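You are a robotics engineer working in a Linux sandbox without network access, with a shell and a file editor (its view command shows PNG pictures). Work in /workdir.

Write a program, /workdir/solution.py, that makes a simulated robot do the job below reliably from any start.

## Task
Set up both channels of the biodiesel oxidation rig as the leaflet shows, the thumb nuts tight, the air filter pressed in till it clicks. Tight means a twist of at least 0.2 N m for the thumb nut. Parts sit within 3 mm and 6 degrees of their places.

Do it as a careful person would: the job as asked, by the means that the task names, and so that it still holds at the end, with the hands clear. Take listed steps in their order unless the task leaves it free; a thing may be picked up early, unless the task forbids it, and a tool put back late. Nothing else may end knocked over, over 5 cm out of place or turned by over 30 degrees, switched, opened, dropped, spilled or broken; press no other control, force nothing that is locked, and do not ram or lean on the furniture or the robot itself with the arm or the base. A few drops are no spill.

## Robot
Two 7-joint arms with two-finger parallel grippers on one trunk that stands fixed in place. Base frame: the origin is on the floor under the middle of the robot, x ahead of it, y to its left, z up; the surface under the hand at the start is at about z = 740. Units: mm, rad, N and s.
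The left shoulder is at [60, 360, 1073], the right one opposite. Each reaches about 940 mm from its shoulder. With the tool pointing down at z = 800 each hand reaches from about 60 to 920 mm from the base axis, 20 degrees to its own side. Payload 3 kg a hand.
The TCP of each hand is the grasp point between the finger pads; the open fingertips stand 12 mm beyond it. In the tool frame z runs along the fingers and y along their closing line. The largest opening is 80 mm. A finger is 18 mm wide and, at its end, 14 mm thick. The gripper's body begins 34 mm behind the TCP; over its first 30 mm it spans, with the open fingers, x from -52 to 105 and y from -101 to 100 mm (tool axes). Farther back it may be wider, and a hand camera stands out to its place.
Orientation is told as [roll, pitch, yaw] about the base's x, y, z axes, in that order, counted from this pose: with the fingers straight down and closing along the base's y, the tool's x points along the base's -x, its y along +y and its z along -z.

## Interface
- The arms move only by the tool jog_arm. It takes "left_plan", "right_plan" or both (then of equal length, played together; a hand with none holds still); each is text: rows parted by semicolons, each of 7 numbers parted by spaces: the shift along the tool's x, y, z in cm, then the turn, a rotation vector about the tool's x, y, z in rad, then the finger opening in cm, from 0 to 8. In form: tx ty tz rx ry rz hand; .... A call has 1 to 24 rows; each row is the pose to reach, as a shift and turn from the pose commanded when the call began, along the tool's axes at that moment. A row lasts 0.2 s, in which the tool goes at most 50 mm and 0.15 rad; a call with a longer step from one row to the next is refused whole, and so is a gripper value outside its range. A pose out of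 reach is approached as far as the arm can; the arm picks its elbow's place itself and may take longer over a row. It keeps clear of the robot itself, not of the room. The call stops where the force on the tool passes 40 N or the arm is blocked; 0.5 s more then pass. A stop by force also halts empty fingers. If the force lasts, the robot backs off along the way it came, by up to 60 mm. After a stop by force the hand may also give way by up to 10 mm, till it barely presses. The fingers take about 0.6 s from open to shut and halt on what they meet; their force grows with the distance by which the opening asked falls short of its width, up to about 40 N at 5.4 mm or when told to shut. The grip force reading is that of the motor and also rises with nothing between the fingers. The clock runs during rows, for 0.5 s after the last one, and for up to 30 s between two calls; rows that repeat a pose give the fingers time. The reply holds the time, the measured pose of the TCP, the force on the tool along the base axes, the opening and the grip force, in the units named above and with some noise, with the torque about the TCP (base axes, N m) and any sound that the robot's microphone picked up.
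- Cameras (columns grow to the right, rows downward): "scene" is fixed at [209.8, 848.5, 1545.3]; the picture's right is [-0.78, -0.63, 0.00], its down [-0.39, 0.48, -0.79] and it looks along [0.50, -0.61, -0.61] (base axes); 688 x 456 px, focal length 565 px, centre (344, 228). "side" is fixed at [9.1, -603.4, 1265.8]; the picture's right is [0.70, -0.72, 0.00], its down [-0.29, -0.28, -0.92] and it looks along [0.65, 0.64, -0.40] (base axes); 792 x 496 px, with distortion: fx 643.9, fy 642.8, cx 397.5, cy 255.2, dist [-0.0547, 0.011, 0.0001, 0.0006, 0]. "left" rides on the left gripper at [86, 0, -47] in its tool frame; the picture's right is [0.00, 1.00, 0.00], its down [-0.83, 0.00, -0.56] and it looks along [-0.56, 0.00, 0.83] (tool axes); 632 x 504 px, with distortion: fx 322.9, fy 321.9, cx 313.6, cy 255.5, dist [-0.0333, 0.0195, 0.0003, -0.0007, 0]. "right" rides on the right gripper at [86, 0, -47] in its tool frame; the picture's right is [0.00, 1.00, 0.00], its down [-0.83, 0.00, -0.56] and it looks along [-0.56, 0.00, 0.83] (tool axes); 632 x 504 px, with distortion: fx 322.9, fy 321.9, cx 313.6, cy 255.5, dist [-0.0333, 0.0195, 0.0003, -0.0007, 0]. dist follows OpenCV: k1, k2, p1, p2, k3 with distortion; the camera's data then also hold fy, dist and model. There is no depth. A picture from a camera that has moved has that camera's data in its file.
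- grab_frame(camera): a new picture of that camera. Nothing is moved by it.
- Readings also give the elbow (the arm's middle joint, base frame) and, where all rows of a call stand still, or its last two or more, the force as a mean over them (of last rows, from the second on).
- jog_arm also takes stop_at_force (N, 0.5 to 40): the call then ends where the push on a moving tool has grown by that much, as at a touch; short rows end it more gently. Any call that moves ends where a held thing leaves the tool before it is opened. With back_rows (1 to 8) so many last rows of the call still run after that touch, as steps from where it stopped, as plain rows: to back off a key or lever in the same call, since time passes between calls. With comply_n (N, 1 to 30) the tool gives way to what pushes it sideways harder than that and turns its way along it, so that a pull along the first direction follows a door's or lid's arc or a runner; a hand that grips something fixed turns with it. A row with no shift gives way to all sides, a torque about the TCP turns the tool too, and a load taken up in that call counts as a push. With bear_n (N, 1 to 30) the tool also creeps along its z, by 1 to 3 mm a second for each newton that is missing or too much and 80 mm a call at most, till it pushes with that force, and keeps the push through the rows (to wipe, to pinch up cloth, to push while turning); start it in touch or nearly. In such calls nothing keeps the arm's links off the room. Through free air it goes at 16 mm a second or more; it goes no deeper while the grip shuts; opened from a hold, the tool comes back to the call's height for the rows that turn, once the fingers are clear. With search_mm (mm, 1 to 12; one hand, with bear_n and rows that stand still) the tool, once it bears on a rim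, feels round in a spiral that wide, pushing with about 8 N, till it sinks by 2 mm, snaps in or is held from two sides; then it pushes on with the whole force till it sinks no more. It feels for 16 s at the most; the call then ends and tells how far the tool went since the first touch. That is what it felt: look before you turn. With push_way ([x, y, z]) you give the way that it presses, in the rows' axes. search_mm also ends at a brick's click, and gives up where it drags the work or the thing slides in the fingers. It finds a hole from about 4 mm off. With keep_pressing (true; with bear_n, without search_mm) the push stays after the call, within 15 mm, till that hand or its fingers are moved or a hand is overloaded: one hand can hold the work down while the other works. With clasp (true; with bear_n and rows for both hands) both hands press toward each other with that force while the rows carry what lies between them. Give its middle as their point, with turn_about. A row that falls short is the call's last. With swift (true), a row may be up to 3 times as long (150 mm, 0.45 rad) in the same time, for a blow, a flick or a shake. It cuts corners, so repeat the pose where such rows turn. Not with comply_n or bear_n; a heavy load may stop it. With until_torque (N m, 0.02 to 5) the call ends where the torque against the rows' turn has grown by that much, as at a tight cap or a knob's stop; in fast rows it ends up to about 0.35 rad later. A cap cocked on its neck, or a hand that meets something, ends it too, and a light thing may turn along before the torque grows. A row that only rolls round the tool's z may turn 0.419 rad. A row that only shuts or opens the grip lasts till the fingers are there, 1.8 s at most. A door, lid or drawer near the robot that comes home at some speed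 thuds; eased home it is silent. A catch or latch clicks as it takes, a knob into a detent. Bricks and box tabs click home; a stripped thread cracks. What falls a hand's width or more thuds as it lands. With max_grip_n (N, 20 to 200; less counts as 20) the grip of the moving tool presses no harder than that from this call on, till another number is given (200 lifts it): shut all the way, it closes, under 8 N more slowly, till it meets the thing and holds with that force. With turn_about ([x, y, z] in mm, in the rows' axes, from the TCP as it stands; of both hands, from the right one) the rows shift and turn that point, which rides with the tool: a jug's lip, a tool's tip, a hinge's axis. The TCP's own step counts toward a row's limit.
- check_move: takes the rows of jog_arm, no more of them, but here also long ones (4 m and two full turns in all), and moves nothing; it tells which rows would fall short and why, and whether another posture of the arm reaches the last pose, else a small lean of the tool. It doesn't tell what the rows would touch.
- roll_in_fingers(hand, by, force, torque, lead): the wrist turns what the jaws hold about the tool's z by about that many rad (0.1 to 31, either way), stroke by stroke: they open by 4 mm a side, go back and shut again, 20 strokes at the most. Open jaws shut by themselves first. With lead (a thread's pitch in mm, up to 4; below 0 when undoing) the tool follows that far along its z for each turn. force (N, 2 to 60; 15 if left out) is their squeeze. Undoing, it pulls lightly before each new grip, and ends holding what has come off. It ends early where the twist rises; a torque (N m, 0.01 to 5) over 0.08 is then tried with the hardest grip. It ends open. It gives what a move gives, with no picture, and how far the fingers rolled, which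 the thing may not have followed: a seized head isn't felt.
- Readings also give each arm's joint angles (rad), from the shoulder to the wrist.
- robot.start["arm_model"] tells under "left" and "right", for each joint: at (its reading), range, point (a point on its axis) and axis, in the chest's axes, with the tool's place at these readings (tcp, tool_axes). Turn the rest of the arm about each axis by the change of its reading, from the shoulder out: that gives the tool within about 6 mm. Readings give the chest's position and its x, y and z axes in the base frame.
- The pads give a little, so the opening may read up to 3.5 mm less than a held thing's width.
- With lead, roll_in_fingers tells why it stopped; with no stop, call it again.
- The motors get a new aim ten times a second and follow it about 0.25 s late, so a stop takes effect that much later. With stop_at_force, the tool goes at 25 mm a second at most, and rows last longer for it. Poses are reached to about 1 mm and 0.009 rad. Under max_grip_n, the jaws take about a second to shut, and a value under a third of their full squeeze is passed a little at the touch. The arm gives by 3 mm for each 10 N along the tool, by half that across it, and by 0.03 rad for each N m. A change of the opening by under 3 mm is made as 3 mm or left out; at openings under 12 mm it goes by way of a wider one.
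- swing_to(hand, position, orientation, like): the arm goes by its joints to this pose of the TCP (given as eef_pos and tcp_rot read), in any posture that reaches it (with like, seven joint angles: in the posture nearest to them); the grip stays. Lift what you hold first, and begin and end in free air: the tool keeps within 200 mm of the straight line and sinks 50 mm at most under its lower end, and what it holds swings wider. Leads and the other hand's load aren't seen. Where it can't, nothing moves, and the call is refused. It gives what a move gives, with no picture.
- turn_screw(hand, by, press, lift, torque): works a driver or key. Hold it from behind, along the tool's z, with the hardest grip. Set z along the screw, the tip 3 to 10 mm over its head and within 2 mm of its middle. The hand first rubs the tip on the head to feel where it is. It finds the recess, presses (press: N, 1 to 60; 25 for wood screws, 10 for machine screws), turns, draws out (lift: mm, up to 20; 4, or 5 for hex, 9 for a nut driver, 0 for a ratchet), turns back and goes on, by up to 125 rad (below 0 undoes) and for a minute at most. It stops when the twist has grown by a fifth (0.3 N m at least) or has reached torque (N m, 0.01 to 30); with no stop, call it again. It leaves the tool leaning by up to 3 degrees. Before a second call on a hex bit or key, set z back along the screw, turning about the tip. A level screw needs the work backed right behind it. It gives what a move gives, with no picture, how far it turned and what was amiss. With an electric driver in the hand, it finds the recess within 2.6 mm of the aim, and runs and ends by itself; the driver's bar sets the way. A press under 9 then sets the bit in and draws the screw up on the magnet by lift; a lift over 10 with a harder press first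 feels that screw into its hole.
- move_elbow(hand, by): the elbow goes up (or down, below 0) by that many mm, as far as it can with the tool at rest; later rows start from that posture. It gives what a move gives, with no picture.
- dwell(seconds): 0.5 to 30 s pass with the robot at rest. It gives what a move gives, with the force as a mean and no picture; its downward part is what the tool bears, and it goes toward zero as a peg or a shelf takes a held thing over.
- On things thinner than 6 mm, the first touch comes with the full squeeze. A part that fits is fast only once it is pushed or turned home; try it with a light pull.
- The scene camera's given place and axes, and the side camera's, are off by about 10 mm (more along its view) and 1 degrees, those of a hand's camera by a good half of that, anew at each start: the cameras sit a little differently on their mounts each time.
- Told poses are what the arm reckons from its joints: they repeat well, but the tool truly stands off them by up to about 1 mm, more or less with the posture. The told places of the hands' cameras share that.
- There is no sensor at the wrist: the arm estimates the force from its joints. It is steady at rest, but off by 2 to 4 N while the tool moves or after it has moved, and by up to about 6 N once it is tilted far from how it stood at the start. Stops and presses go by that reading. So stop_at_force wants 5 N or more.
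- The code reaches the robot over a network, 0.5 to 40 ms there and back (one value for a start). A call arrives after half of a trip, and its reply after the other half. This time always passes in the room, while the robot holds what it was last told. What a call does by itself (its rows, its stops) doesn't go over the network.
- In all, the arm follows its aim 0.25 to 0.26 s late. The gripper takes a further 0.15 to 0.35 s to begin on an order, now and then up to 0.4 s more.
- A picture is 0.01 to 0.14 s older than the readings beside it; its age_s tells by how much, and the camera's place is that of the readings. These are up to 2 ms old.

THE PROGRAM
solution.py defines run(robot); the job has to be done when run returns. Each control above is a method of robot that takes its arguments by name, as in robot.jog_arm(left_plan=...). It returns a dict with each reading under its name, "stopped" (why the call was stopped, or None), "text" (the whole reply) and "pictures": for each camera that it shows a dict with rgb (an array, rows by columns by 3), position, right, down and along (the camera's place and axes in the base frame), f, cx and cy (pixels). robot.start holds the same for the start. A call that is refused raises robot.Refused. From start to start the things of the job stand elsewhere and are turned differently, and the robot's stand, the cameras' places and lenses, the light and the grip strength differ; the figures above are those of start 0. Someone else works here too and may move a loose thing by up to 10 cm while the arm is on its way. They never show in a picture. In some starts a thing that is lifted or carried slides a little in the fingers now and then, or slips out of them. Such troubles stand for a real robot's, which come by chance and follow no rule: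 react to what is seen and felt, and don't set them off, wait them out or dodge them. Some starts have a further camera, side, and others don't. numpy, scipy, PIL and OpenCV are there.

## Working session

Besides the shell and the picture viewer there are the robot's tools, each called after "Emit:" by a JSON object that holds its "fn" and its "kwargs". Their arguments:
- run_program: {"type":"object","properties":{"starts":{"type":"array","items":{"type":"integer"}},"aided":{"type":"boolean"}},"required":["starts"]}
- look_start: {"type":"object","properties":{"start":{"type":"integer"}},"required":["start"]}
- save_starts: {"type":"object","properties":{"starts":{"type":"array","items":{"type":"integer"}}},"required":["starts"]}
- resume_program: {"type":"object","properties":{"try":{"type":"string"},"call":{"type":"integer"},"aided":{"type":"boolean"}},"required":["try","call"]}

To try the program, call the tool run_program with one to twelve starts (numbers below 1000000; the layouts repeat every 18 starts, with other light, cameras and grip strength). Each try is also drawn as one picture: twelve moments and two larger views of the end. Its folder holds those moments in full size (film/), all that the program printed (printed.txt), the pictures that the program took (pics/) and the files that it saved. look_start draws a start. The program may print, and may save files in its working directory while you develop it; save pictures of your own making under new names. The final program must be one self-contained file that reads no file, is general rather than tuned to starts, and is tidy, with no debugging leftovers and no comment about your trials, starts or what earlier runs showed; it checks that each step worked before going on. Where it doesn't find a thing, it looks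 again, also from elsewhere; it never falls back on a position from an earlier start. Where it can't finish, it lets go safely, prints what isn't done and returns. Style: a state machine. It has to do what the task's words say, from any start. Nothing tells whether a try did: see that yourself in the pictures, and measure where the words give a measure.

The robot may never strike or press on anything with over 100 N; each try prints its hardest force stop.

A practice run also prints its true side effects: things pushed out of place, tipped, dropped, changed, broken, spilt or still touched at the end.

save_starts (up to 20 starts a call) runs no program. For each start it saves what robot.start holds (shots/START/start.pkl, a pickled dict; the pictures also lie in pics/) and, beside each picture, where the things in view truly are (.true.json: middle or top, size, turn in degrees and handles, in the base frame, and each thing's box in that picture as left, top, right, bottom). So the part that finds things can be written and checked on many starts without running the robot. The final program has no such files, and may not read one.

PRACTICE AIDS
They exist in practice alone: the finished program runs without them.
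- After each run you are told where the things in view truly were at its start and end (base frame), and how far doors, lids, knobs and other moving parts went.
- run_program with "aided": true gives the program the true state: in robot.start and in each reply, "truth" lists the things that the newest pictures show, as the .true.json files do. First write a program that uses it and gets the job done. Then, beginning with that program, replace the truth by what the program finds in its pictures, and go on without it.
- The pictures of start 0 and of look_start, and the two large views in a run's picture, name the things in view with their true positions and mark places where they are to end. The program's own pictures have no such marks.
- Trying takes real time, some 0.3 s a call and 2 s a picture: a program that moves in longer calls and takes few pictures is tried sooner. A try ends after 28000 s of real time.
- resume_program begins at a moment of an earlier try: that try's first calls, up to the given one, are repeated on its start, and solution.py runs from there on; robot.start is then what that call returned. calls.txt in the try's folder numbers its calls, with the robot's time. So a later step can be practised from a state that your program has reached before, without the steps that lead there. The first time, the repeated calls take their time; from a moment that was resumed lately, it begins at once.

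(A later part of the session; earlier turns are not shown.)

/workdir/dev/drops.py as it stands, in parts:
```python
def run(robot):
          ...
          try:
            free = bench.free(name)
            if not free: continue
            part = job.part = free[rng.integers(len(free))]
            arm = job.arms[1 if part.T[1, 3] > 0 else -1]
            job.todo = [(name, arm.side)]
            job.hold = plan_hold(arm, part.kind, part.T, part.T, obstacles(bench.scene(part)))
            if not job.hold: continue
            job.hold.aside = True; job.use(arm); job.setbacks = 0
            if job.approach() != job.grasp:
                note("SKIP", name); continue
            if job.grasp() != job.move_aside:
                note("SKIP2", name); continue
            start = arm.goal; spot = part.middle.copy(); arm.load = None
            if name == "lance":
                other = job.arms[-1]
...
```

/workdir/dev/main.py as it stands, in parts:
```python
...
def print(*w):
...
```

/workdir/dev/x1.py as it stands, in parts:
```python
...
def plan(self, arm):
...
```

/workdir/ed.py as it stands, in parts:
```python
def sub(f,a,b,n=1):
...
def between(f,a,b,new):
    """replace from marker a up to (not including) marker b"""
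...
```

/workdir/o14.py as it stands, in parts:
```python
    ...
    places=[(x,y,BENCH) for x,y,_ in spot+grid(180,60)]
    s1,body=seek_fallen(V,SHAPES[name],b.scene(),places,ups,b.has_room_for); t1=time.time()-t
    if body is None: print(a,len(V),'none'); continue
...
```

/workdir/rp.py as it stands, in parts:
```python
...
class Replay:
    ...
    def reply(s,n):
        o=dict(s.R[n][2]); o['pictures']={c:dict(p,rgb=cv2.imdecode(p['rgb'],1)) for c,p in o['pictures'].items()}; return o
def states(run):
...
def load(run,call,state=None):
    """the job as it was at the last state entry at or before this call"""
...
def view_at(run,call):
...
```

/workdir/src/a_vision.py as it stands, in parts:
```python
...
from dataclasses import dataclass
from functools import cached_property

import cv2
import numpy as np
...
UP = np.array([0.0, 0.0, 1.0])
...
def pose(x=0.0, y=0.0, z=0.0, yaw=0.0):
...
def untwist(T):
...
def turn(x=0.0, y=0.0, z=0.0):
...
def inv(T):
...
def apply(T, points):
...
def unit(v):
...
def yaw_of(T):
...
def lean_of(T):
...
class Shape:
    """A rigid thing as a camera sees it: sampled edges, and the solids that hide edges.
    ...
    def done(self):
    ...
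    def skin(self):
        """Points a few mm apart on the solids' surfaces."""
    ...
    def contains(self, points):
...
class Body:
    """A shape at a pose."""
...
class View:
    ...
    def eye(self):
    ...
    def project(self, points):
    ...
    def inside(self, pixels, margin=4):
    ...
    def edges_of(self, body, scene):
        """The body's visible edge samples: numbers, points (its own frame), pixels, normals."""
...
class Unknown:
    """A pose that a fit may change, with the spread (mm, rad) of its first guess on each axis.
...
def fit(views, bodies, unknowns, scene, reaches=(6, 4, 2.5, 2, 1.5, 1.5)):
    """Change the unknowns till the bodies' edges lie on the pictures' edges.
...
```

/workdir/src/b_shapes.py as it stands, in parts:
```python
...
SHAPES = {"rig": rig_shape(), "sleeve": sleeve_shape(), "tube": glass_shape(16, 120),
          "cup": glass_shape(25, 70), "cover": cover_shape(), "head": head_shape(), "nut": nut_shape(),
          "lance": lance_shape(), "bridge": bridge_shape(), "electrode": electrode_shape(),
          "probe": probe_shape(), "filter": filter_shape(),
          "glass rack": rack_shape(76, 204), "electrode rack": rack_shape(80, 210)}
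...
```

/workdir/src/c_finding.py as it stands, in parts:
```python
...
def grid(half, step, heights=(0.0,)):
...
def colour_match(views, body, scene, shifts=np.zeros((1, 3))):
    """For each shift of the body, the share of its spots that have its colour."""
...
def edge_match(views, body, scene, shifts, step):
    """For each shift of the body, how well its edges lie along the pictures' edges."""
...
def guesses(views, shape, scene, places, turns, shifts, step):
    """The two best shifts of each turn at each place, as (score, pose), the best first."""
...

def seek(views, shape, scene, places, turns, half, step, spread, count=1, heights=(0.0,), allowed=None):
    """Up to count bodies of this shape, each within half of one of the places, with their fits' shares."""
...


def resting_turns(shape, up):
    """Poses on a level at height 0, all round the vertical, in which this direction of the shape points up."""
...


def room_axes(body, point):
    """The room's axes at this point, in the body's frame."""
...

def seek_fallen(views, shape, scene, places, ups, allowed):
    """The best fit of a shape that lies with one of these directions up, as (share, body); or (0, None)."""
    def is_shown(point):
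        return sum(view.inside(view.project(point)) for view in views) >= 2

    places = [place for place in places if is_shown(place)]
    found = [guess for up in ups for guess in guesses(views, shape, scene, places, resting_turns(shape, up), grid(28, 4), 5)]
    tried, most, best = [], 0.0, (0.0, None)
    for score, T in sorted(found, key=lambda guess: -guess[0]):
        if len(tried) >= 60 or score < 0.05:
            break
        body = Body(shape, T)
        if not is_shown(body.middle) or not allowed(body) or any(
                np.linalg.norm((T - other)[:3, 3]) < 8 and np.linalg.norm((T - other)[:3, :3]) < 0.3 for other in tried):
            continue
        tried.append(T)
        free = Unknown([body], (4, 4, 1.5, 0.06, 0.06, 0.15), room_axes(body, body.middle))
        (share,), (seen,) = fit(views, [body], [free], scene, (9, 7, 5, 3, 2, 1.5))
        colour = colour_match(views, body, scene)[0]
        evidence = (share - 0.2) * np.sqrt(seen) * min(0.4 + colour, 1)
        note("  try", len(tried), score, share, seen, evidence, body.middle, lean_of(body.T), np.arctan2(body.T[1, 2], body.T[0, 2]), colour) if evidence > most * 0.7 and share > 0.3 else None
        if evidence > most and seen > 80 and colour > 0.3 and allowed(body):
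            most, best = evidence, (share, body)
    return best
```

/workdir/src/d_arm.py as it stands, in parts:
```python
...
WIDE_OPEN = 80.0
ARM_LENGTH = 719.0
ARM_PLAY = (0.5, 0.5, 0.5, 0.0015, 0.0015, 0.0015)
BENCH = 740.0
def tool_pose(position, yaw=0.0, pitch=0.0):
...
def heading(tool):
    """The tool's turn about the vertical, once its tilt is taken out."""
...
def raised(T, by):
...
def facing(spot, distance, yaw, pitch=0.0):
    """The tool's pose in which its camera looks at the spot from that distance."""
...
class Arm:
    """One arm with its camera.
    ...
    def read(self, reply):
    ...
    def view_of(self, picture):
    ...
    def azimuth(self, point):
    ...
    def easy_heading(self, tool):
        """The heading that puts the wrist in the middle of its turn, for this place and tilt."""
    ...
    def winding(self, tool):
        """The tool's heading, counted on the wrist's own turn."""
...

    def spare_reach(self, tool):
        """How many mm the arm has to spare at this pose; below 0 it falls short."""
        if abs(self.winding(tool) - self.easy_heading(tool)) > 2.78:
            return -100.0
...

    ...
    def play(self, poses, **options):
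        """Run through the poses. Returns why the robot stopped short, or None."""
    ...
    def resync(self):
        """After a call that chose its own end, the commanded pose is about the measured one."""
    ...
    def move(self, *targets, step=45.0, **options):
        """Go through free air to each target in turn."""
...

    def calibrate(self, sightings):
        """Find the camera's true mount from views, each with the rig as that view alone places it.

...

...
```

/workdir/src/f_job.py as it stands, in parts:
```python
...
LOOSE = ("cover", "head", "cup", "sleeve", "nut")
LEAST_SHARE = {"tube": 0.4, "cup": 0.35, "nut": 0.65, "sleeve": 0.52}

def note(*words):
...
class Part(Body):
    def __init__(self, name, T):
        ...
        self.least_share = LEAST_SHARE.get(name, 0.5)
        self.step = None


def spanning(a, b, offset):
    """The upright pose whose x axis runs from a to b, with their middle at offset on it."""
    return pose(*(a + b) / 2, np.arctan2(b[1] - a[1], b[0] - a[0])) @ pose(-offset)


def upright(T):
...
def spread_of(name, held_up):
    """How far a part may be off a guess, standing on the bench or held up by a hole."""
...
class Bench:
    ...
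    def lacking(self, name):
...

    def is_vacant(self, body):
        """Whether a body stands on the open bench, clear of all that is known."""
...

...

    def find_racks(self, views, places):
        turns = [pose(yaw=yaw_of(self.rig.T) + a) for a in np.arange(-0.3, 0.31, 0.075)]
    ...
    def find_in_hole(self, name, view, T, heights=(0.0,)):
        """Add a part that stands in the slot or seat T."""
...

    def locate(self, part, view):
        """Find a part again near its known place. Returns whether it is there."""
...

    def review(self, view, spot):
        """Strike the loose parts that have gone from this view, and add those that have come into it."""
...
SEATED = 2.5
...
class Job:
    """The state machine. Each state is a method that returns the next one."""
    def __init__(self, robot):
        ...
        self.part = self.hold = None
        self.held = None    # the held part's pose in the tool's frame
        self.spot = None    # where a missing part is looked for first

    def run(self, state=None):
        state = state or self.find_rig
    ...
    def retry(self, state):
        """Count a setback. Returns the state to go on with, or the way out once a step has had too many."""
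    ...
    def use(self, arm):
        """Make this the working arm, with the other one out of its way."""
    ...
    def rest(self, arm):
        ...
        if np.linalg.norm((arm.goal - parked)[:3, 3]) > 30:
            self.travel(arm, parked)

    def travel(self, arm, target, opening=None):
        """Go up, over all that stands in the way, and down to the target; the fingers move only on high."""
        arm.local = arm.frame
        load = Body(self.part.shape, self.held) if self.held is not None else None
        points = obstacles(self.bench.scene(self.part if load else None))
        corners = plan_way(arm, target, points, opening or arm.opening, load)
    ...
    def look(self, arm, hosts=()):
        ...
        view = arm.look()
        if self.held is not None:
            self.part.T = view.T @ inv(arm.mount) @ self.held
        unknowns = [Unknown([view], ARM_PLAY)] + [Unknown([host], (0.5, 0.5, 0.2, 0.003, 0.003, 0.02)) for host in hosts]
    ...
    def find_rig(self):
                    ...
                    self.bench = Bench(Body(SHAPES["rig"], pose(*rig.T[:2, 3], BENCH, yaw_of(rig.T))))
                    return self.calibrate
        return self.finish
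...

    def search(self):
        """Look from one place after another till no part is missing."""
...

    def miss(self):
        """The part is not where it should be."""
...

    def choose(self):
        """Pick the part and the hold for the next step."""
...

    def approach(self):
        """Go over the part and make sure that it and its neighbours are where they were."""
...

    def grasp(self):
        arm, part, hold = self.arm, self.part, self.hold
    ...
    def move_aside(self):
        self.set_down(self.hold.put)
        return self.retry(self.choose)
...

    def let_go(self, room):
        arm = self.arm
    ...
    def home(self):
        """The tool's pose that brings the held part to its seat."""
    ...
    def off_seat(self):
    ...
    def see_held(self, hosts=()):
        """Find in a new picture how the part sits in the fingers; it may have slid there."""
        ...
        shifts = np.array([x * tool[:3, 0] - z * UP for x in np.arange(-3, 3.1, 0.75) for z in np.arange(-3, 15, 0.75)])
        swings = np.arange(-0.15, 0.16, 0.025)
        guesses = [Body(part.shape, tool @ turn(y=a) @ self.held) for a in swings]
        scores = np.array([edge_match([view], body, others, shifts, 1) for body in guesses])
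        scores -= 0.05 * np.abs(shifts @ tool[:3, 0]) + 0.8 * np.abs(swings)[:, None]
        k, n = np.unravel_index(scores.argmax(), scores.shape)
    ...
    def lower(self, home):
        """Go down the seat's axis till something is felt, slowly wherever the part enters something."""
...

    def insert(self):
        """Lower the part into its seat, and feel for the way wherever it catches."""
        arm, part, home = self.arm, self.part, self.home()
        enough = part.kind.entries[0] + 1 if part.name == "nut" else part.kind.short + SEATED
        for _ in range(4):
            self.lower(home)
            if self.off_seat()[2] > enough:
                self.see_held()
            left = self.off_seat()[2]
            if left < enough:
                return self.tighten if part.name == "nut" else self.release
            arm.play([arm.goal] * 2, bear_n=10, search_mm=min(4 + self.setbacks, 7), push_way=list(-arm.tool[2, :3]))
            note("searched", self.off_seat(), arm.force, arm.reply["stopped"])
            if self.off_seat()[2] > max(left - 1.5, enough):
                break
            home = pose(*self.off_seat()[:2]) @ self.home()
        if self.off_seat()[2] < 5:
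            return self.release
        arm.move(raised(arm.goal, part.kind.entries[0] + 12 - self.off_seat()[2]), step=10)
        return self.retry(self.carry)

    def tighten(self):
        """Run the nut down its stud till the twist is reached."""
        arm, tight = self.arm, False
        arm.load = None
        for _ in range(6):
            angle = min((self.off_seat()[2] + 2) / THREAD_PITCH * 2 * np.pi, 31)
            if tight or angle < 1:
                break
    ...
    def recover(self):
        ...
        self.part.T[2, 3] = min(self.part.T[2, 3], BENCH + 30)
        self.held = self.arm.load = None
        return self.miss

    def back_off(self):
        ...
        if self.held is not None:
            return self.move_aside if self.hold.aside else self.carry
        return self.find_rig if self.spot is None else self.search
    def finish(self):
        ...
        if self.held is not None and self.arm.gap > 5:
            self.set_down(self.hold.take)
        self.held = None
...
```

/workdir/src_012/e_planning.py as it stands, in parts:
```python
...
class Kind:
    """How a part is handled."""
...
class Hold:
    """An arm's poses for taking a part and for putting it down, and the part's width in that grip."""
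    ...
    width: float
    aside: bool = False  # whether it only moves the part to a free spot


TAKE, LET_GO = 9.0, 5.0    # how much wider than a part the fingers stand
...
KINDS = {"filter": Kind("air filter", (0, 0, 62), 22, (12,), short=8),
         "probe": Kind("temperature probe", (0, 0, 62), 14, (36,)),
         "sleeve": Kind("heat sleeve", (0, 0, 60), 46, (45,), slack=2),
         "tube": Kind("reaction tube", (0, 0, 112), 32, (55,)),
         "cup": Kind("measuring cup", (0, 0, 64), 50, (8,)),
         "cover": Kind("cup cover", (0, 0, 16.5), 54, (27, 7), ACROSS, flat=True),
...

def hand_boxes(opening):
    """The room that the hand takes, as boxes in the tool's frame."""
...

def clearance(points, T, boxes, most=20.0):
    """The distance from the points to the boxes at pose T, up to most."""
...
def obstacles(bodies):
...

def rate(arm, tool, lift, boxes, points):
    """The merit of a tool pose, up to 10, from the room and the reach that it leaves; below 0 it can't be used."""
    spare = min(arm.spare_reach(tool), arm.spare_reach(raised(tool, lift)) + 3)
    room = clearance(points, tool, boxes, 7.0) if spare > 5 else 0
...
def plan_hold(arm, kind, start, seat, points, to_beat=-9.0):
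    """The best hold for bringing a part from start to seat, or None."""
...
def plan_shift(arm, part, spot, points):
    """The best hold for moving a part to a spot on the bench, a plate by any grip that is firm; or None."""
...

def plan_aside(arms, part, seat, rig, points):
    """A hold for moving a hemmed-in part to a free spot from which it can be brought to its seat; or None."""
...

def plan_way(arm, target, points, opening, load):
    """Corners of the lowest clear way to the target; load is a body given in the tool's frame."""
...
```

```bash
cd /workdir && python3 - <<'E'
from ed import *
between('c','def seek_fallen(',None,'''def seek_fallen(views, shape, scene, places, ups, allowed):
    """The best fit of a shape that lies with one of these directions up, as (share, body); or (0, None)."""
    def is_fair(body):
        return allowed(body) and sum(len(view.edges_of(body, scene)[0]) for view in views) > 160

    places = [place for place in places if sum(view.inside(view.project(place)) for view in views) >= 2]
    step = 5 if shape.radius > 25 else 3
    found = [guess for up in ups for guess in guesses(views, shape, scene, places, resting_turns(shape, up), grid(28, 4), step)]
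    tried, most, best = [], 0.0, (0.0, None)
    for score, T in sorted(found, key=lambda guess: -guess[0])[:1500]:
        body = Body(shape, T)
        if len(tried) >= 50 or is_among(T, tried, 0.3) or not is_fair(body):
            continue
        tried.append(T)
        free = Unknown([body], (4, 4, 1.5, 0.06, 0.06, 0.15), room_axes(body, body.middle))
        (share,), (seen,) = fit(views, [body], [free], scene, (1.8 * step, 1.4 * step, step, 3, 2, 1.5))
        colour = colour_match(views, body, scene)[0]
        evidence = (share - 0.2) * np.sqrt(seen) * min(0.4 + colour, 1)
        note("  try", len(tried), score, share, seen, evidence, body.middle, lean_of(body.T), np.arctan2(body.T[1, 2], body.T[0, 2]), colour) if evidence > most * 0.7 and share > 0.3 else None
        if evidence > most and colour > 0.3 and is_fair(body):
            most, best = evidence, (share, body)
    return best
''')
sub('c','''        if any(np.linalg.norm((T - other)[:3, 3]) < 8 and np.linalg.norm((T - other)[:3, :3]) < 0.6 for other in tried) \\
                or (allowed and not allowed(body)):
''','''        if is_among(T, tried, 0.6) or (allowed and not allowed(body)):
''')
sub('c','def seek(views,','''def is_among(T, poses, by_turn):
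    return any(np.linalg.norm((T - other)[:3, 3]) < 8 and np.linalg.norm((T - other)[:3, :3]) < by_turn for other in poses)


def seek(views,''')
E
python3 o14.py 014.0:120:tube 014.3:113:tube 014.3:70:electrode 014.3:98:filter 014.0:135:nut 014.0:151:sleeve 014.3:144:sleeve 014.9:169:cup 012.10:158:cover & 
(echo negatives; python3 o14.py 014.0:63:electrode 014.9:63:electrode 014.9:136:nut 014.8:129:nut 014.0:135:sleeve 014.8:70:sleeve 014.9:120:tube 014.9:77:bridge) > v/neg.txt; wait; cat v/neg.txt; python3 - <<'E'
import re,glob,collections,numpy as np
d=collections.defaultdict(list)
for f in glob.glob('/workdir/runs/01[124]*/notes.txt'):
    cur=None
    for l in open(f):
        m=re.match(r"=== \[\('(\w+)'",l)
        if m: cur=m[1]
        m=re.search(r" standing (\w+) ([\d.]+) .* (True)",l)
        if m: d['standing',m[1]].append(float(m[2]))
        m=re.search(r" (located|check) ([\d.]+)",l)
        if m and cur: d[m[1],cur].append(float(m[2]))
        m=re.search(r" in hand ([\d.]+) ([\d.]+)",l)
        if m and cur: d['hand',cur].append(max(float(m[1]),float(m[2])))
for k in ('standing','located','hand','check'):
    print(k,{n:'%.2f/%.2f/%.2f'%(*sorted(v)[:2],np.median(v)) for (a,n),v in d.items() if a==k and len(v)>1})
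E
```

```text
014.0:120:tube 3 0.52 8s [663. 412. 755.] l90 a-2.12 err 2
014.3:113:tube 3 0.40 7s [664. 395. 757.] l88 a-2.51 err 3
014.3:70:electrode 3 0.77 6s [ 692. -178.  748.] l88 a-1.95 err 3
014.3:98:filter 3 0.66 3s [ 792. -478.  751.] l89 a-2.94 
014.0:135:nut 3 0.82 8s [635. 121. 752.] l90 a-1.44 
014.0:151:sleeve 3 0.77 11s [ 641. -218.  762.] l87 a-2.05 err 2
014.3:144:sleeve 3 0.79 10s [527. -73. 768.] l179 a-1.92 err 3
014.9:169:cup 3 0.54 6s [689. 330. 765.] l90 a-1.02 err 2
012.10:158:cover 3 0.81 3s [ 561. -252.  752.] l167 a1.57 
negatives
014.0:63:electrode 3 0.28 6s [ 702. -230.  749.] l90 a-0.60 
014.9:63:electrode 3 0.31 7s [ 789. -365.  750.] l90 a3.14 
014.9:136:nut 3 0.43 8s [605.  94. 752.] l90 a1.48 
014.8:129:nut 3 0.37 8s [ 679. -114.  753.] l90 a-1.86 
014.0:135:sleeve 3 0.34 12s [645. 131. 768.] l179 a1.23 
014.8:70:sleeve 3 0.42 12s [ 777. -380.  762.] l90 a1.57 
014.9:120:tube 3 0.21 8s [850. 227. 756.] l89 a-2.02 
014.9:77:bridge 3 0.27 4s [ 853. -354.  746.] l90 a2.21 
standing {'cover': '0.62/0.62/0.91', 'head': '0.84/0.84/0.92', 'cup': '0.54/0.58/0.72', 'sleeve': '0.63/0.67/0.79', 'nut': '0.91/0.93/0.96'}
located {'filter': '0.39/0.45/0.85', 'probe': '0.91/0.93/0.94', 'sleeve': '0.80/0.81/0.85', 'tube': '0.70/0.70/0.78', 'cup': '0.65/0.65/0.73', 'cover': '0.31/0.32/0.84', 'head': '0.87/0.89/0.97', 'nut': '0.90/0.91/0.93', 'lance': '0.87/0.88/0.93', 'electrode': '0.80/0.80/0.89', 'bridge': '0.92/0.93/0.94'}
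hand {'filter': '0.76/0.78/0.84', 'probe': '0.57/0.60/0.76', 'sleeve': '0.76/0.80/0.92', 'tube': '0.62/0.63/0.71', 'cup': '0.58/0.60/0.72', 'cover': '0.80/0.85/0.91', 'head': '0.41/0.57/0.90', 'nut': '0.80/0.80/0.87', 'lance': '0.40/0.78/0.83', 'electrode': '0.69/0.74/0.79', 'bridge': '0.65/0.68/0.74'}
check {'filter': '0.87/0.88/0.93', 'probe': '0.92/0.96/0.97', 'sleeve': '0.86/0.88/0.94', 'tube': '0.72/0.73/0.80', 'cup': '0.64/0.68/0.76', 'cover': '0.78/0.83/0.89', 'head': '0.87/0.88/0.95', 'nut': '0.89/0.90/0.96', 'lance': '0.20/0.88/0.94', 'electrode': '0.69/0.78/0.89', 'bridge': '0.80/0.85/0.92'}
```

```bash
cd /workdir && python3 - <<'E'
import re,glob,collections,numpy as np
d=collections.defaultdict(list)
for f in sorted(glob.glob('/workdir/runs/01[124]*/notes.txt')):
    cur=None
    for l in open(f):
        m=re.match(r"=== \[\('(\w+)'",l)
        if m: cur=m[1]
        m=re.search(r" standing (\w+) ([\d.]+) .* (True)",l)
        if m and m[1] in('cover','head') and float(m[2])<0.8: d[f[14:25],'standing',m[1]].append((l[:4],m[2]))
        m=re.search(r" (located|check) ([\d.]+)",l)
        if m and cur and float(m[2])<(0.6 if cur in('cup','tube') else .72): d[f[14:25],m[1],cur].append((l[:4],m[2]))
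        m=re.search(r" in hand ([\d.]+) ([\d.]+)",l)
        if m and cur and max(float(m[1]),float(m[2]))<0.6: d[f[14:25],'hand',cur].append((l[:4],m[1],m[2]))
for k,v in d.items(): print(k,v[:5])
E
python3 - <<'E'
import rp
from rp import *
rp.VERB=True
for run,c in (('012.11',40),('012.1',28),('012.1',32),('012.1',36),('012.1',40)):
    R=load(run,c-1).robot.R
    if R[c][0]!='grab_frame': continue
    rp.VERB=False; job,arm,v=view_at(run,c); rp.VERB=True; print(run,c,job.state_name,job.part.name,job.bench.locate(job.part,v))
E
```

```text
('011_start5/', 'hand', 'head') [(' 209', '0.36', '0.57')]
('011_start6/', 'hand', 'head') [(' 216', '0.41', '0.41')]
('012_start1/', 'located', 'filter') [('  36', '0.39')]
('012_start10', 'standing', 'cover') [(' 218', '0.65'), (' 280', '0.63'), (' 342', '0.64'), (' 404', '0.64'), (' 466', '0.62')]
('012_start10', 'located', 'cover') [(' 220', '0.34'), (' 282', '0.36'), (' 344', '0.32'), (' 406', '0.34'), (' 468', '0.31')]
('012_start11', 'located', 'filter') [('  56', '0.45')]
('012_start16', 'hand', 'lance') [(' 256', '0.31', '0.40')]
('012_start16', 'check', 'lance') [(' 260', '0.20')]
('012_start17', 'hand', 'probe') [('  57', '0.56', '0.57')]
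('012_start7/', 'hand', 'cup') [(' 126', '0.53', '0.58')]
('012_start7/', 'check', 'electrode') [(' 263', '0.69')]
located 0.83 156.00 [ 0.02 -0.02  0.01  0.13  1.15 -0.  ]
012.11 40 approach filter True
located 0.85 153.00 [-0.25 -0.05 -0.    1.57  2.99  0.  ]
012.1 28 approach filter True
located 0.89 153.00 [-0.24 -0.12 -0.   -1.09 -0.83  0.  ]
012.1 32 approach filter True
located 0.89 156.00 [ 0.44  0.02  0.01 -0.77 -1.23  0.  ]
012.1 36 approach filter True
located 0.87 153.00 [ 0.08 -0.05 -0.01  0.14 -3.49  0.  ]
012.1 40 approach filter True
```

```bash
cd /workdir && python3 - <<'E'
from ed import *
# ---- finding
sub('c','''def resting_turns(shape, up):''','''def refit(view, body, scene, shifts, spread, pivot):
    """Move a body that is nearly in its place onto the picture's edges. Returns whether enough of it shows, and the share."""
    shift = shifts[edge_match([view], body, scene, shifts, 1.5).argmax()]
    frame = room_axes(body, pivot)
    body.T = pose(*shift) @ body.T
    (share,), (seen,) = fit([view], [body], [Unknown([body], spread, frame)], scene, (3, 2.5, 2, 2, 1.5))
    note("refit", share, seen, shift)
    return share if seen > 25 else 0.0


def resting_turns(shape, up):''')
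sub('c','Returns whether enough of it shows, and the share.','Returns the share that meets them.')
# ---- arm
sub('d','''    def spare_reach(self, tool):
        """How many mm the arm has to spare at this pose; below 0 it falls short."""
        if abs(self.winding(tool) - self.easy_heading(tool)) > 2.78:''','''    def spare_reach(self, tool, most_turn=WRIST_TURN):
        """How many mm the arm has to spare at this pose; below 0 it falls short."""
        if abs(self.winding(tool) - self.easy_heading(tool)) > most_turn:''')
sub('d','ARM_PLAY =','WRIST_TURN = 2.78    # to either side; further than that the elbow has to swing out\nARM_PLAY =')
sub('d','''    def calibrate(self, sightings):''','''    def raise_elbow(self):
        if self.reply[self.name + "_elbow"][2] < self.shoulder[2] + 280:
            self.read(self.robot.move_elbow(hand=self.name, by=300))
            self.resync()

    def calibrate(self, sightings):''')
# ---- planning
sub('e','''    aside: bool = False  # whether it only moves the part to a free spot
''','''    aim: str = "seat"    # or "aside" for a free spot, or "over" for the other hand
''')
sub('e','''hold.aside = True''','''hold.aim = "aside"''')
sub('e','''"probe": Kind("temperature probe", (0, 0, 62), 14, (36,)),''','''"probe": Kind("temperature probe", (0, 0, 62), 14, (36,), slack=3),''')
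sub('e','''def hand_boxes(opening):''','''# For a part that has fallen over: the directions on it that point up when it lies on a level,
# the heights on it where a hand leaves its usual grip free for the other hand, and its width there.
SIDE, BOTTOM = (1, 0, 0), (0, 0, -1)
FALLEN = {"filter": ([SIDE], (30, 22), 22), "probe": ([SIDE], (38,), 14), "electrode": ([SIDE], (46, 34, 22), 12),
          "sleeve": ([(1, 0, 0.07), BOTTOM], (22, 12, 30), 40), "tube": ([SIDE], (60, 40, 76, 22), 32),
          "cup": ([SIDE, BOTTOM], (24, 14, 34), 50), "nut": ([SIDE, BOTTOM], (0.5, 5), 26),
          "cover": ([(0.24, 0, -0.97)], (-6,), 42), "head": ([BOTTOM], (-6,), 24),
          "lance": ([(0, 1, 0), (0, -1, 0)], (108,), 59.7), "bridge": ([(0, 1, 0)], (17,), 65.7)}


def hand_boxes(opening):''')
sub('e','''def clearance(points''','''def hand_body(arm):
    shape = Shape()
    shape.boxes = hand_boxes(arm.gap)
    return Body(shape.done(), arm.tool)


def lowest(T, boxes):
    return T[2, 3] + np.minimum(boxes[:, :3] * T[2, :3], boxes[:, 3:] * T[2, :3]).sum(1).min()


def clearance(points''')
sub('e','''def rate(arm, tool, lift, boxes, points):''','''def rate(arm, tool, lift, boxes, points, most_turn=WRIST_TURN):''')
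sub('e','''min(arm.spare_reach(tool), arm.spare_reach(raised(tool, lift)) + 3)''','''min(arm.spare_reach(tool, most_turn), arm.spare_reach(raised(tool, lift), most_turn) + 3)''')
between('e','def plan_aside(','def plan_way(','''def free_spots(arm, part, rig, points):
    """Places on the arm's side of the bench that have room for the part."""
    spots = [pose(*apply(rig, (x, y * arm.side, 0))) for y in range(230, 480, 30) for x in (-120, -160, -80)]
    around = np.array([[-1, -1, 0, 1, 1, 1]]) * (np.tile([part.shape.hi[0], part.shape.hi[0], part.shape.hi[2]], 2))
    return (spot for spot in spots if clearance(points, spot, around) > 12)


def plan_aside(arms, others, part, seat, rig, points):
    """A hold for moving a part to a free spot from which one of the others can bring it to its seat; or None."""
    for arm in arms:
        for spot in free_spots(arm, part, rig, points):
            spot = spot @ pose(yaw=yaw_of(seat))
            if any(plan_hold(other, part.kind, spot, seat, points) for other in others):
                hold = plan_shift(arm, part, spot, points)
                if hold:
                    hold.aim = "aside"
                    return hold
    return None


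def spare_grips(part):
    """The tool's poses on a fallen part, with the camera away from the part's top, each with its cost."""
    _, heights, width = FALLEN[part.name]
    axis, on_end = part.T[:3, 2], part.T[2, 2] < -0.9
    for angle in part.kind.facings or np.arange(0, 2 * np.pi, 0.1):
        closing = part.T[:3, :3] @ (np.cos(angle), np.sin(angle), 0)
        along = axis if on_end else unit(closing * closing[2] - UP)
        R = np.eye(4)
        R[:3, :3] = np.c_[np.cross(closing, along), closing, along]
        if abs(closing[2]) < 0.45 and R[:3, 0] @ axis < 0.01:
            for (rank, height), pitch in product(enumerate(heights), (0,) if on_end else (0, 0.2, -0.2, 0.4, -0.4)):
                take = pose(*apply(part.T, (part.kind.grip[0], 0, height))) @ R @ turn(y=pitch)
                least = max(BENCH + 1.5 - lowest(take, hand_boxes(min(width + TAKE, WIDE_OPEN))), 0) / -take[2, 2]
                for rise in np.arange(least, 1 if on_end else 9.6, 2):
                    yield 0.5 * rank + 6 * abs(pitch) + 6 * abs(closing[2]) + 0.3 * rise, take @ pose(z=-rise)


def plan_rescue(arms, part, points):
    """The best hold for lifting a fallen part and holding it out to the other hand; or None."""
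    best, width = None, FALLEN[part.name][2]
    boxes = hand_boxes(min(width + TAKE, WIDE_OPEN))
    points = points[np.linalg.norm(points - part.middle, axis=1) < 220]
    for (cost, take), arm in product(sorted(spare_grips(part), key=lambda pair: pair[0]), arms):
        if best is None or 10 - cost > best.merit:
            merit = rate(arm, take, 150, boxes, np.vstack([points, points - 20 * UP]), np.pi)
            if merit > 0 and (best is None or merit - cost > best.merit):
                best = Hold(merit - cost, arm, take, take, width, "over")
    return best


''')
sub('a','from functools import cached_property\n','from functools import cached_property\nfrom itertools import product\n')
# ---- bench
sub('f','''{"tube": 0.4, "cup": 0.35, "nut": 0.65, "sleeve": 0.52}''','''{"tube": 0.4, "cup": 0.35, "nut": 0.65, "sleeve": 0.52, "cover": 0.62, "head": 0.62}''')
sub('f','''        self.step = None

''','''        self.step = None

    @property
    def fallen(self):
        return lean_of(self.T) > 0.5

''')
between('f','    def is_vacant(self, body):','    def find_racks','''    def missing(self):
        return [name for name in KINDS if self.lacking(name) > 0]

    def is_vacant(self, body):
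        """Whether a body is over the bench, and not inside anything known."""
        points = apply(body.T, body.shape.middle + 0.9 * (body.shape.skin[::5] - body.shape.middle))
        near = [other for other in self.scene() if np.linalg.norm(other.middle - body.middle) < other.shape.radius + body.shape.radius]
        inside = sum(other.shape.contains(apply(inv(other.T), points)).sum() for other in near)
        return inside < 0.1 * len(points) and -220 < apply(inv(self.rig.T), body.middle)[0] < 170

''')
between('f','    def locate(self, part, view):','    def review(','''    def find_fallen(self, name, views, spot, leaning):
        """Add a part that lies on the bench or on a rack near the spot, or leans there."""
        places = [(x, y, BENCH) for x, y, _ in spot + grid(180, 60)]
        places += [apply(rack.T, (0, y, z)) for rack in self.racks for y in (-80, -27, 27, 80) for z in (42, 34)[:1 + leaning]]
        ups = FALLEN[name][0]
        if leaning:
            ups = [(np.sin(a) * np.cos(b), np.sin(a) * np.sin(b), np.cos(a)) for a in np.arange(0.15, 2.6, 0.3)
                   for b in (np.arange(0, 2 * np.pi, 0.45 / np.sin(a)) if KINDS[name].facings else [0])]
        share, body = seek_fallen(views, SHAPES[name], self.scene(), places, ups, self.is_vacant)
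        note("fallen", name, leaning, share, body and (body.middle, lean_of(body.T)))
        if body and share > Part(name, body.T).least_share - 0.03:
            self.parts.append(Part(name, body.T))

    def locate(self, part, view):
        """Find a part again near its known place. Returns whether it is there."""
        body = Body(part.shape, part.T)
        spread = (3, 3, 0.5, 0.03, 0.03, 0.1) if part.fallen else spread_of(part.name, part.T[2, 3] > BENCH + 1)
        share = refit(view, body, self.scene(part), grid(6, 1.5), spread, part.middle if part.fallen else part.T[:3, 3])
        note("located", share, untwist(inv(part.T) @ body.T) * [1, 1, 1, 1e3, 1e3, 1e3])
        if share > part.least_share:
            part.T = body.T
        return share > part.least_share

''')
# ---- job
sub('f','''        self.spot = None    # where''','''        self.origin = None  # where the held part can be put back
        self.spot = None    # where''')
sub('f','''            self.travel(arm, parked)
''','''            self.travel(arm, parked)
            arm.raise_elbow()
''')
sub('f','''if self.held is not None else None
        points''','''if self.held is not None and arm is self.arm else None
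        points''')
sub('f','''        if self.held is not None:
            self.part.T = view.T''','''        if self.held is not None and arm is self.arm:
            self.part.T = view.T''')
between('f','    def search(self):','    def miss(self):','''    def views_of(self, spot):
        """Views of a spot on the bench from up to three sides."""
        arm = self.arms[1 if spot[1] > 0 else -1]
        for yaw in (0, 1.3, -1.3):
            tool = facing(spot, 240, arm.azimuth(spot) + yaw)
            while clearance(obstacles(self.bench.scene()), tool, hand_boxes(WIDE_OPEN)) < 20:
                tool = raised(tool, 10)
            if arm.spare_reach(tool) > 0 and self.bench.missing():
                self.use(arm)
                self.travel(arm, tool)
                yield self.look(arm)

    def search(self):
        """Look at one place after another till no part is missing."""
        bench, (wanted, side) = self.bench, self.todo[0]
        spots = [apply(bench.rig.T, (x, y, 20)) for x in (-120, 40) for y in range(-525, 526, 150)]
        spots.sort(key=lambda spot: np.linalg.norm(spot - self.spot))
        for rank, spot in enumerate([self.spot] + spots[:4] + [self.spot] + spots[4:]):
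            views = []
            for view in self.views_of(spot):
                note("search", bench.missing(), spot)
                views.append(view)
                bench.find_racks([view], [(x, y, BENCH) for x, y, _ in spot + grid(120, 60)])
                for name, slot in bench.slots:
                    if bench.lacking(name) > 0:
                        bench.find_in_hole(name, view, slot)
                if bench.lacking(wanted) > 0:
                    bench.find_in_hole(wanted, view, bench.seat(wanted, side), np.arange(0, KINDS[wanted].entries[-1], 2.0))
                bench.review(view, spot)
            for leaning in (False, True)[:1 + (spot is self.spot)]:
                for name in bench.missing():
                    bench.find_fallen(name, views, spot, leaning)
        return self.choose if bench.free(wanted) else self.finish

''')
sub('f','for rank, spot in enumerate([self.spot] + spots[:4] + [self.spot] + spots[4:]):','for spot in [self.spot] + spots[:4] + [self.spot] + spots[4:]:')
between('f','    def choose(self):','    def approach(self):','''    def plan(self, arms, points):
        """The best hold of these arms for bringing the part to its seat, else to a free spot; or None."""
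        part, hold = self.part, None
        name, side = next(step for step in self.todo if step[0] == part.name)
        seat = raised(self.bench.seat(name, side), part.kind.short)
        for arm in arms if self.todo[0][0] == name else ():
            hold = plan_hold(arm, part.kind, part.T, seat, points, hold.merit + 1 if hold else -9) or hold
        if hold is None and name in LOOSE:
            hold = plan_aside(arms, self.arms.values(), part, seat, self.bench.rig.T, points)
        return hold

    def choose(self):
        """Pick the part and the hold for the next step; if it is hemmed in, a neighbour to move aside."""
        if not self.todo:
            return self.finish
        bench, (name, side) = self.bench, self.todo[0]
        wanted = sorted(bench.free(name), key=lambda part: -side * part.T[1, 3])
        if not wanted:
            return self.retry(self.search)
        distances = {part: np.linalg.norm(part.middle - wanted[0].middle) for part in bench.free(*LOOSE) if part not in wanted}
        for self.part in wanted + sorted((part for part in distances if distances[part] < 130), key=distances.get):
            near = side if self.part in wanted and side else 1 if self.part.T[1, 3] > 0 else -1
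            arms, points = (self.arms[near], self.arms[-near]), obstacles(bench.scene(self.part))
            self.hold = plan_rescue(arms, self.part, points) if self.part.fallen else self.plan(arms, points)
            if self.hold:
                h = self.hold  # dev
                note("plan", self.part.name, h.arm.name, h.aim, h.merit, h.take[:3, 3], heading(h.take), h.put[:3, 3], heading(h.put), np.pi - lean_of(h.put))
                self.use(self.hold.arm)
                return self.approach
        self.part = wanted[0]
        return self.miss

''')
between('f','    def grasp(self):','    def let_go(self, room):','''    def close_on(self, arm, hold, scene, spread):
        """Go the last bit to the hold and shut the fingers. Returns the part's pose in the tool's frame, or None."""
        part, near = self.part, arm.goal
        there = not arm.move(hold.take, step=6, stop_at_force=8) or np.linalg.norm((arm.tool - hold.take)[:3, 3]) < 2.5
        note("down", there, untwist(inv(hold.take) @ arm.tool))
        if there:
            arm.grip(0)
            note("gap", arm.gap, arm.force)
        if not there or not (-10 if hold.aim == "aside" else -4) < arm.gap - hold.width < 2:
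            arm.grip(hold.width + TAKE)
            arm.move(near)
            return None
        view = self.look(arm)
        pushed = Unknown([part], spread, room_axes(part, arm.tool[:3, 3]))
        shares, seen = \\
        fit([view], [part], [pushed], scene + [part], (8, 5, 3, 2, 1.5))
        note("gripped", shares, seen, pushed.value * [1, 1, 1, 1e3, 1e3, 1e3], apply(inv(view.T @ inv(arm.mount)) @ part.T, part.kind.grip))
        arm.load = arm.gap
        return inv(view.T @ inv(arm.mount)) @ part.T

    def grasp(self):
        arm, part, hold = self.arm, self.part, self.hold
        arm.opening = min(hold.width + TAKE, WIDE_OPEN)
        arm.move(raised(hold.take, apply(part.T, part.shape.skin)[:, 2].max() + 18 - hold.take[2, 3]))
        lean = 0.02 * (part.name not in LOOSE or lean_of(part.T) > 0.01)
        self.held = self.close_on(arm, hold, self.bench.scene(part), (1, 1, 0.1 + 0.4 * part.fallen, lean, lean, 0.05))
        if self.held is None:
            return self.retry(self.approach)
        self.origin = part.T
        if hold.aim != "seat":
            return self.move_aside if hold.aim == "aside" else self.present
        entered = np.linalg.norm(self.off_seat()[:2]) < 2.5 and self.off_seat()[2] < part.kind.entries[0]
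        return self.insert if entered else self.carry

    def present(self):
        """Hold a fallen part out to the other hand, its top first."""
        meeting = apply(self.bench.rig.T, (-150, 0, 245)) * (1, 0, 1)
        tilt = min(np.arccos(-self.held[2, 2]), np.pi / 2)
        self.travel(self.arm, tool_pose(meeting, -self.arm.side * np.pi / 2, -tilt))
        self.see_held()
        return self.take_over

    def take_over(self):
        """The other hand takes the part by its usual grip."""
        giver, taker, part = self.arm, self.arms[-self.arm.side], self.part
        scene = self.bench.scene(part) + [hand_body(giver)]
        hold = self.plan([taker], obstacles(scene))
        if hold is None:
            return self.retry(self.put_back)
        note("taker", hold.aim, hold.merit, untwist(inv(giver.tool) @ hold.take), heading(hold.take), heading(hold.put), np.pi - lean_of(hold.put))
        grip, held = inv(part.T) @ hold.take, None
        taker.local, taker.opening = taker.frame, min(hold.width + TAKE, WIDE_OPEN)
        taker.move(part.T @ pose(z=110) @ grip, part.T @ pose(z=35) @ grip)
        view, shifts = self.look(taker), grid(4, 1.3, np.linspace(-4, 4, 7))
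        if refit(view, part, scene + [part], shifts, (1.5, 1.5, 1.5, 0.02, 0.02, 0.02), hold.take[:3, 3]) > part.least_share - 0.1:
            note("offered", untwist(inv(hold.take) @ part.T @ grip) * [1, 1, 1, 1e3, 1e3, 1e3])
            hold.take = part.T @ grip
            taker.move(part.T @ pose(z=28) @ grip)
            held = self.close_on(taker, hold, scene, (0.7, 0.7, 0.7, 0.02, 0.02, 0.02))
        if held is None:
            taker.move(part.T @ pose(z=110) @ grip)
            self.rest(taker)
            return self.retry(self.put_back if self.setbacks % 2 else self.present)
        giver.load = None
        giver.grip(self.hold.width + 14)
        self.arm, self.hold, self.held = taker, hold, held
        self.origin = next(free_spots(taker, part, self.bench.rig.T, obstacles(self.bench.scene(part))), upright(self.origin))
        giver.move(giver.goal @ pose(z=-90), step=20)
        self.rest(giver)
        return self.move_aside if hold.aim == "aside" else self.carry

    def move_aside(self):
        self.set_down(self.hold.put @ inv(self.hold.take) @ self.part.T if 0 else self.hold.put)
        self.part.T = pose(*self.part.T[:2, 3], BENCH, yaw_of(self.part.T))
        return self.retry(self.choose)

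    def put_back(self):
        self.set_down(self.origin @ inv(self.held))
        return self.choose

    def set_down(self, tool):
        self.travel(self.arm, raised(tool, 15 if self.part.name in LOOSE else 50))
        self.arm.move(raised(tool, -2), step=2, stop_at_force=8)
        self.let_go(TAKE)

''')
sub('f','self.set_down(self.hold.put @ inv(self.hold.take) @ self.part.T if 0 else self.hold.put)','self.set_down(self.hold.put)')
sub('f','''swings = np.arange(-0.15, 0.16, 0.025)''','''swings = np.arange(-0.6, 0.61, 0.025)''')
sub('f','''0.8 * np.abs(swings)[:, None]''','''np.minimum(0.8 * np.abs(swings), 0.12)[:, None]''')
between('f','    def insert(self):','    def tighten(self):','''    def insert(self):
        """Lower the part into its seat, and feel for the way wherever it catches."""
        arm, part, kind, aside = self.arm, self.part, self.part.kind, np.zeros(2)
        enough = kind.entries[0] + 1 if part.name == "nut" else kind.short + SEATED
        for nudge in (2, -2, 4, -4, 0):
            self.lower(pose(*aside) @ self.home())
            if not -3 < self.off_seat()[2] < enough:
                self.see_held()
            left, held = self.off_seat()[2], self.held
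            if left < enough:
                break
            if left > 100:    # a leg that long would swing in the fingers if it were dragged
                aside = apply(pose(yaw=heading(arm.tool) + 0.8 * self.setbacks), (nudge, 0, 0))[:2]
                arm.move(raised(arm.goal, 4), raised(pose(*aside) @ self.home(), kind.entries[0] + 4))
                continue
            arm.play([arm.goal] * 2, bear_n=10, search_mm=min(4 + self.setbacks, 7), push_way=list(-arm.tool[2, :3]))
            note("searched", self.off_seat(), arm.force, arm.reply["stopped"])
            if self.off_seat()[2] > max(enough, 5):
                self.see_held()
            if self.off_seat()[2] > max(left - 1.5, enough) or lean_of(inv(held) @ self.held) > 0.05:
                break
            aside = self.off_seat()[:2]
        if -3 < self.off_seat()[2] < max(enough, 5):
            return self.tighten if part.name == "nut" else self.release
        arm.move(raised(arm.goal, kind.entries[0] + 12 - self.off_seat()[2]), step=10)
        return self.retry(self.put_back if self.setbacks % 4 == 3 else self.carry)

''')
sub('f','''        self.held = self.arm.load = None
        return self.miss''','''        self.held = None
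        for arm in self.arms.values():
            arm.load = None
        return self.miss''')
sub('f','''            return self.move_aside if self.hold.aside else self.carry''','''            return {"seat": self.carry, "aside": self.move_aside, "over": self.put_back}[self.hold.aim]''')
sub('f','''            self.set_down(self.hold.take)''','''            self.set_down(self.origin @ inv(self.held))''')
E
sed -i 's/b.has_room_for/b.is_vacant/' o14.py
cat > o15.py <<'E'
# replay calibrate offline, compare with the recorded result
import rp,sys
from rp import *
for run in sys.argv[1:]:
    job=load(run,0,'calibrate') if 0 else None
    S=states(run.replace('.','_start')); n=[s[0] for s in S if s[1]=='calibrate'][0]; m=[s[0] for s in S if s[1]=='search'][0]
    job=load(run,n,'calibrate'); ref=load(run,m,'search'); Arm.raise_elbow=lambda s:None; Job.travel=lambda *a:None
    def look(s):
        o=s.robot.grab_frame(camera=s.name); v=s.view_of(o['pictures'][s.name]); s.told=v.told; return v
    Arm.look=look
    t=time.time(); job.calibrate()
    print(run,len(job.bench.parts),len(ref.bench.parts),job.bench.missing(),'%.2f'%max(min(np.linalg.norm(p.middle-q.middle) for q in ref.bench.parts if q.name==p.name) for p in job.bench.parts),'%.0fs'%(time.time()-t))
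E
python3 o15.py 012.1 012.2 012.7 012.10 011.13 & python3 o15.py 012.11 012.12 012.16 012.17 011.14; wait
```

```text
012.1 20 20 [] 0.74 7s
012.2 20 20 [] 0.88 7s
012.7 20 20 [] 0.72 7s
012.10 20 20 [] 0.74 7s
011.13 20 20 [] 0.71 7s
012.11 20 20 [] 0.75 7s
012.12 20 20 [] 0.74 7s
012.16 20 20 [] 0.91 7s
012.17 20 20 [] 0.76 7s
011.14 20 20 [] 0.71 8s
```

```bash
cd /workdir && ls && wc -l src/*.py dev/*.py
```

```text
ba.py
base.py
build.py
cal007.pkl
col.py
corr_L.npy
corr_R.npy
dev
dims.py
ed.py
fit13.pkl
geo.py
ins.py
layouts.txt
lg.sh
lib_dev.py
m1.py
m2.py
m3.py
nt.sh
o1.py
o10.py
o11.py
o12.py
o13.py
o14.py
o15.py
o2.py
o3.py
o4.py
o5.py
o6.py
o7.py
o8.py
o9.py
off.py
ov.py
pics
rp.py
runs
shots
show.py
slips.py
solution.py
src
src_010
src_012
start0
sum.sh
t1.py
t2.py
t3.py
t4.py
t5.py
tri.py
v
   441 src/a_vision.py
   188 src/b_shapes.py
   148 src/c_finding.py
   204 src/d_arm.py
   215 src/e_planning.py
   671 src/f_job.py
    52 dev/drops.py
    43 dev/hand.py
    69 dev/main.py
     7 dev/nonuts.py
    29 dev/rec.py
    24 dev/survey.py
    18 dev/x1.py
  2109 total
```

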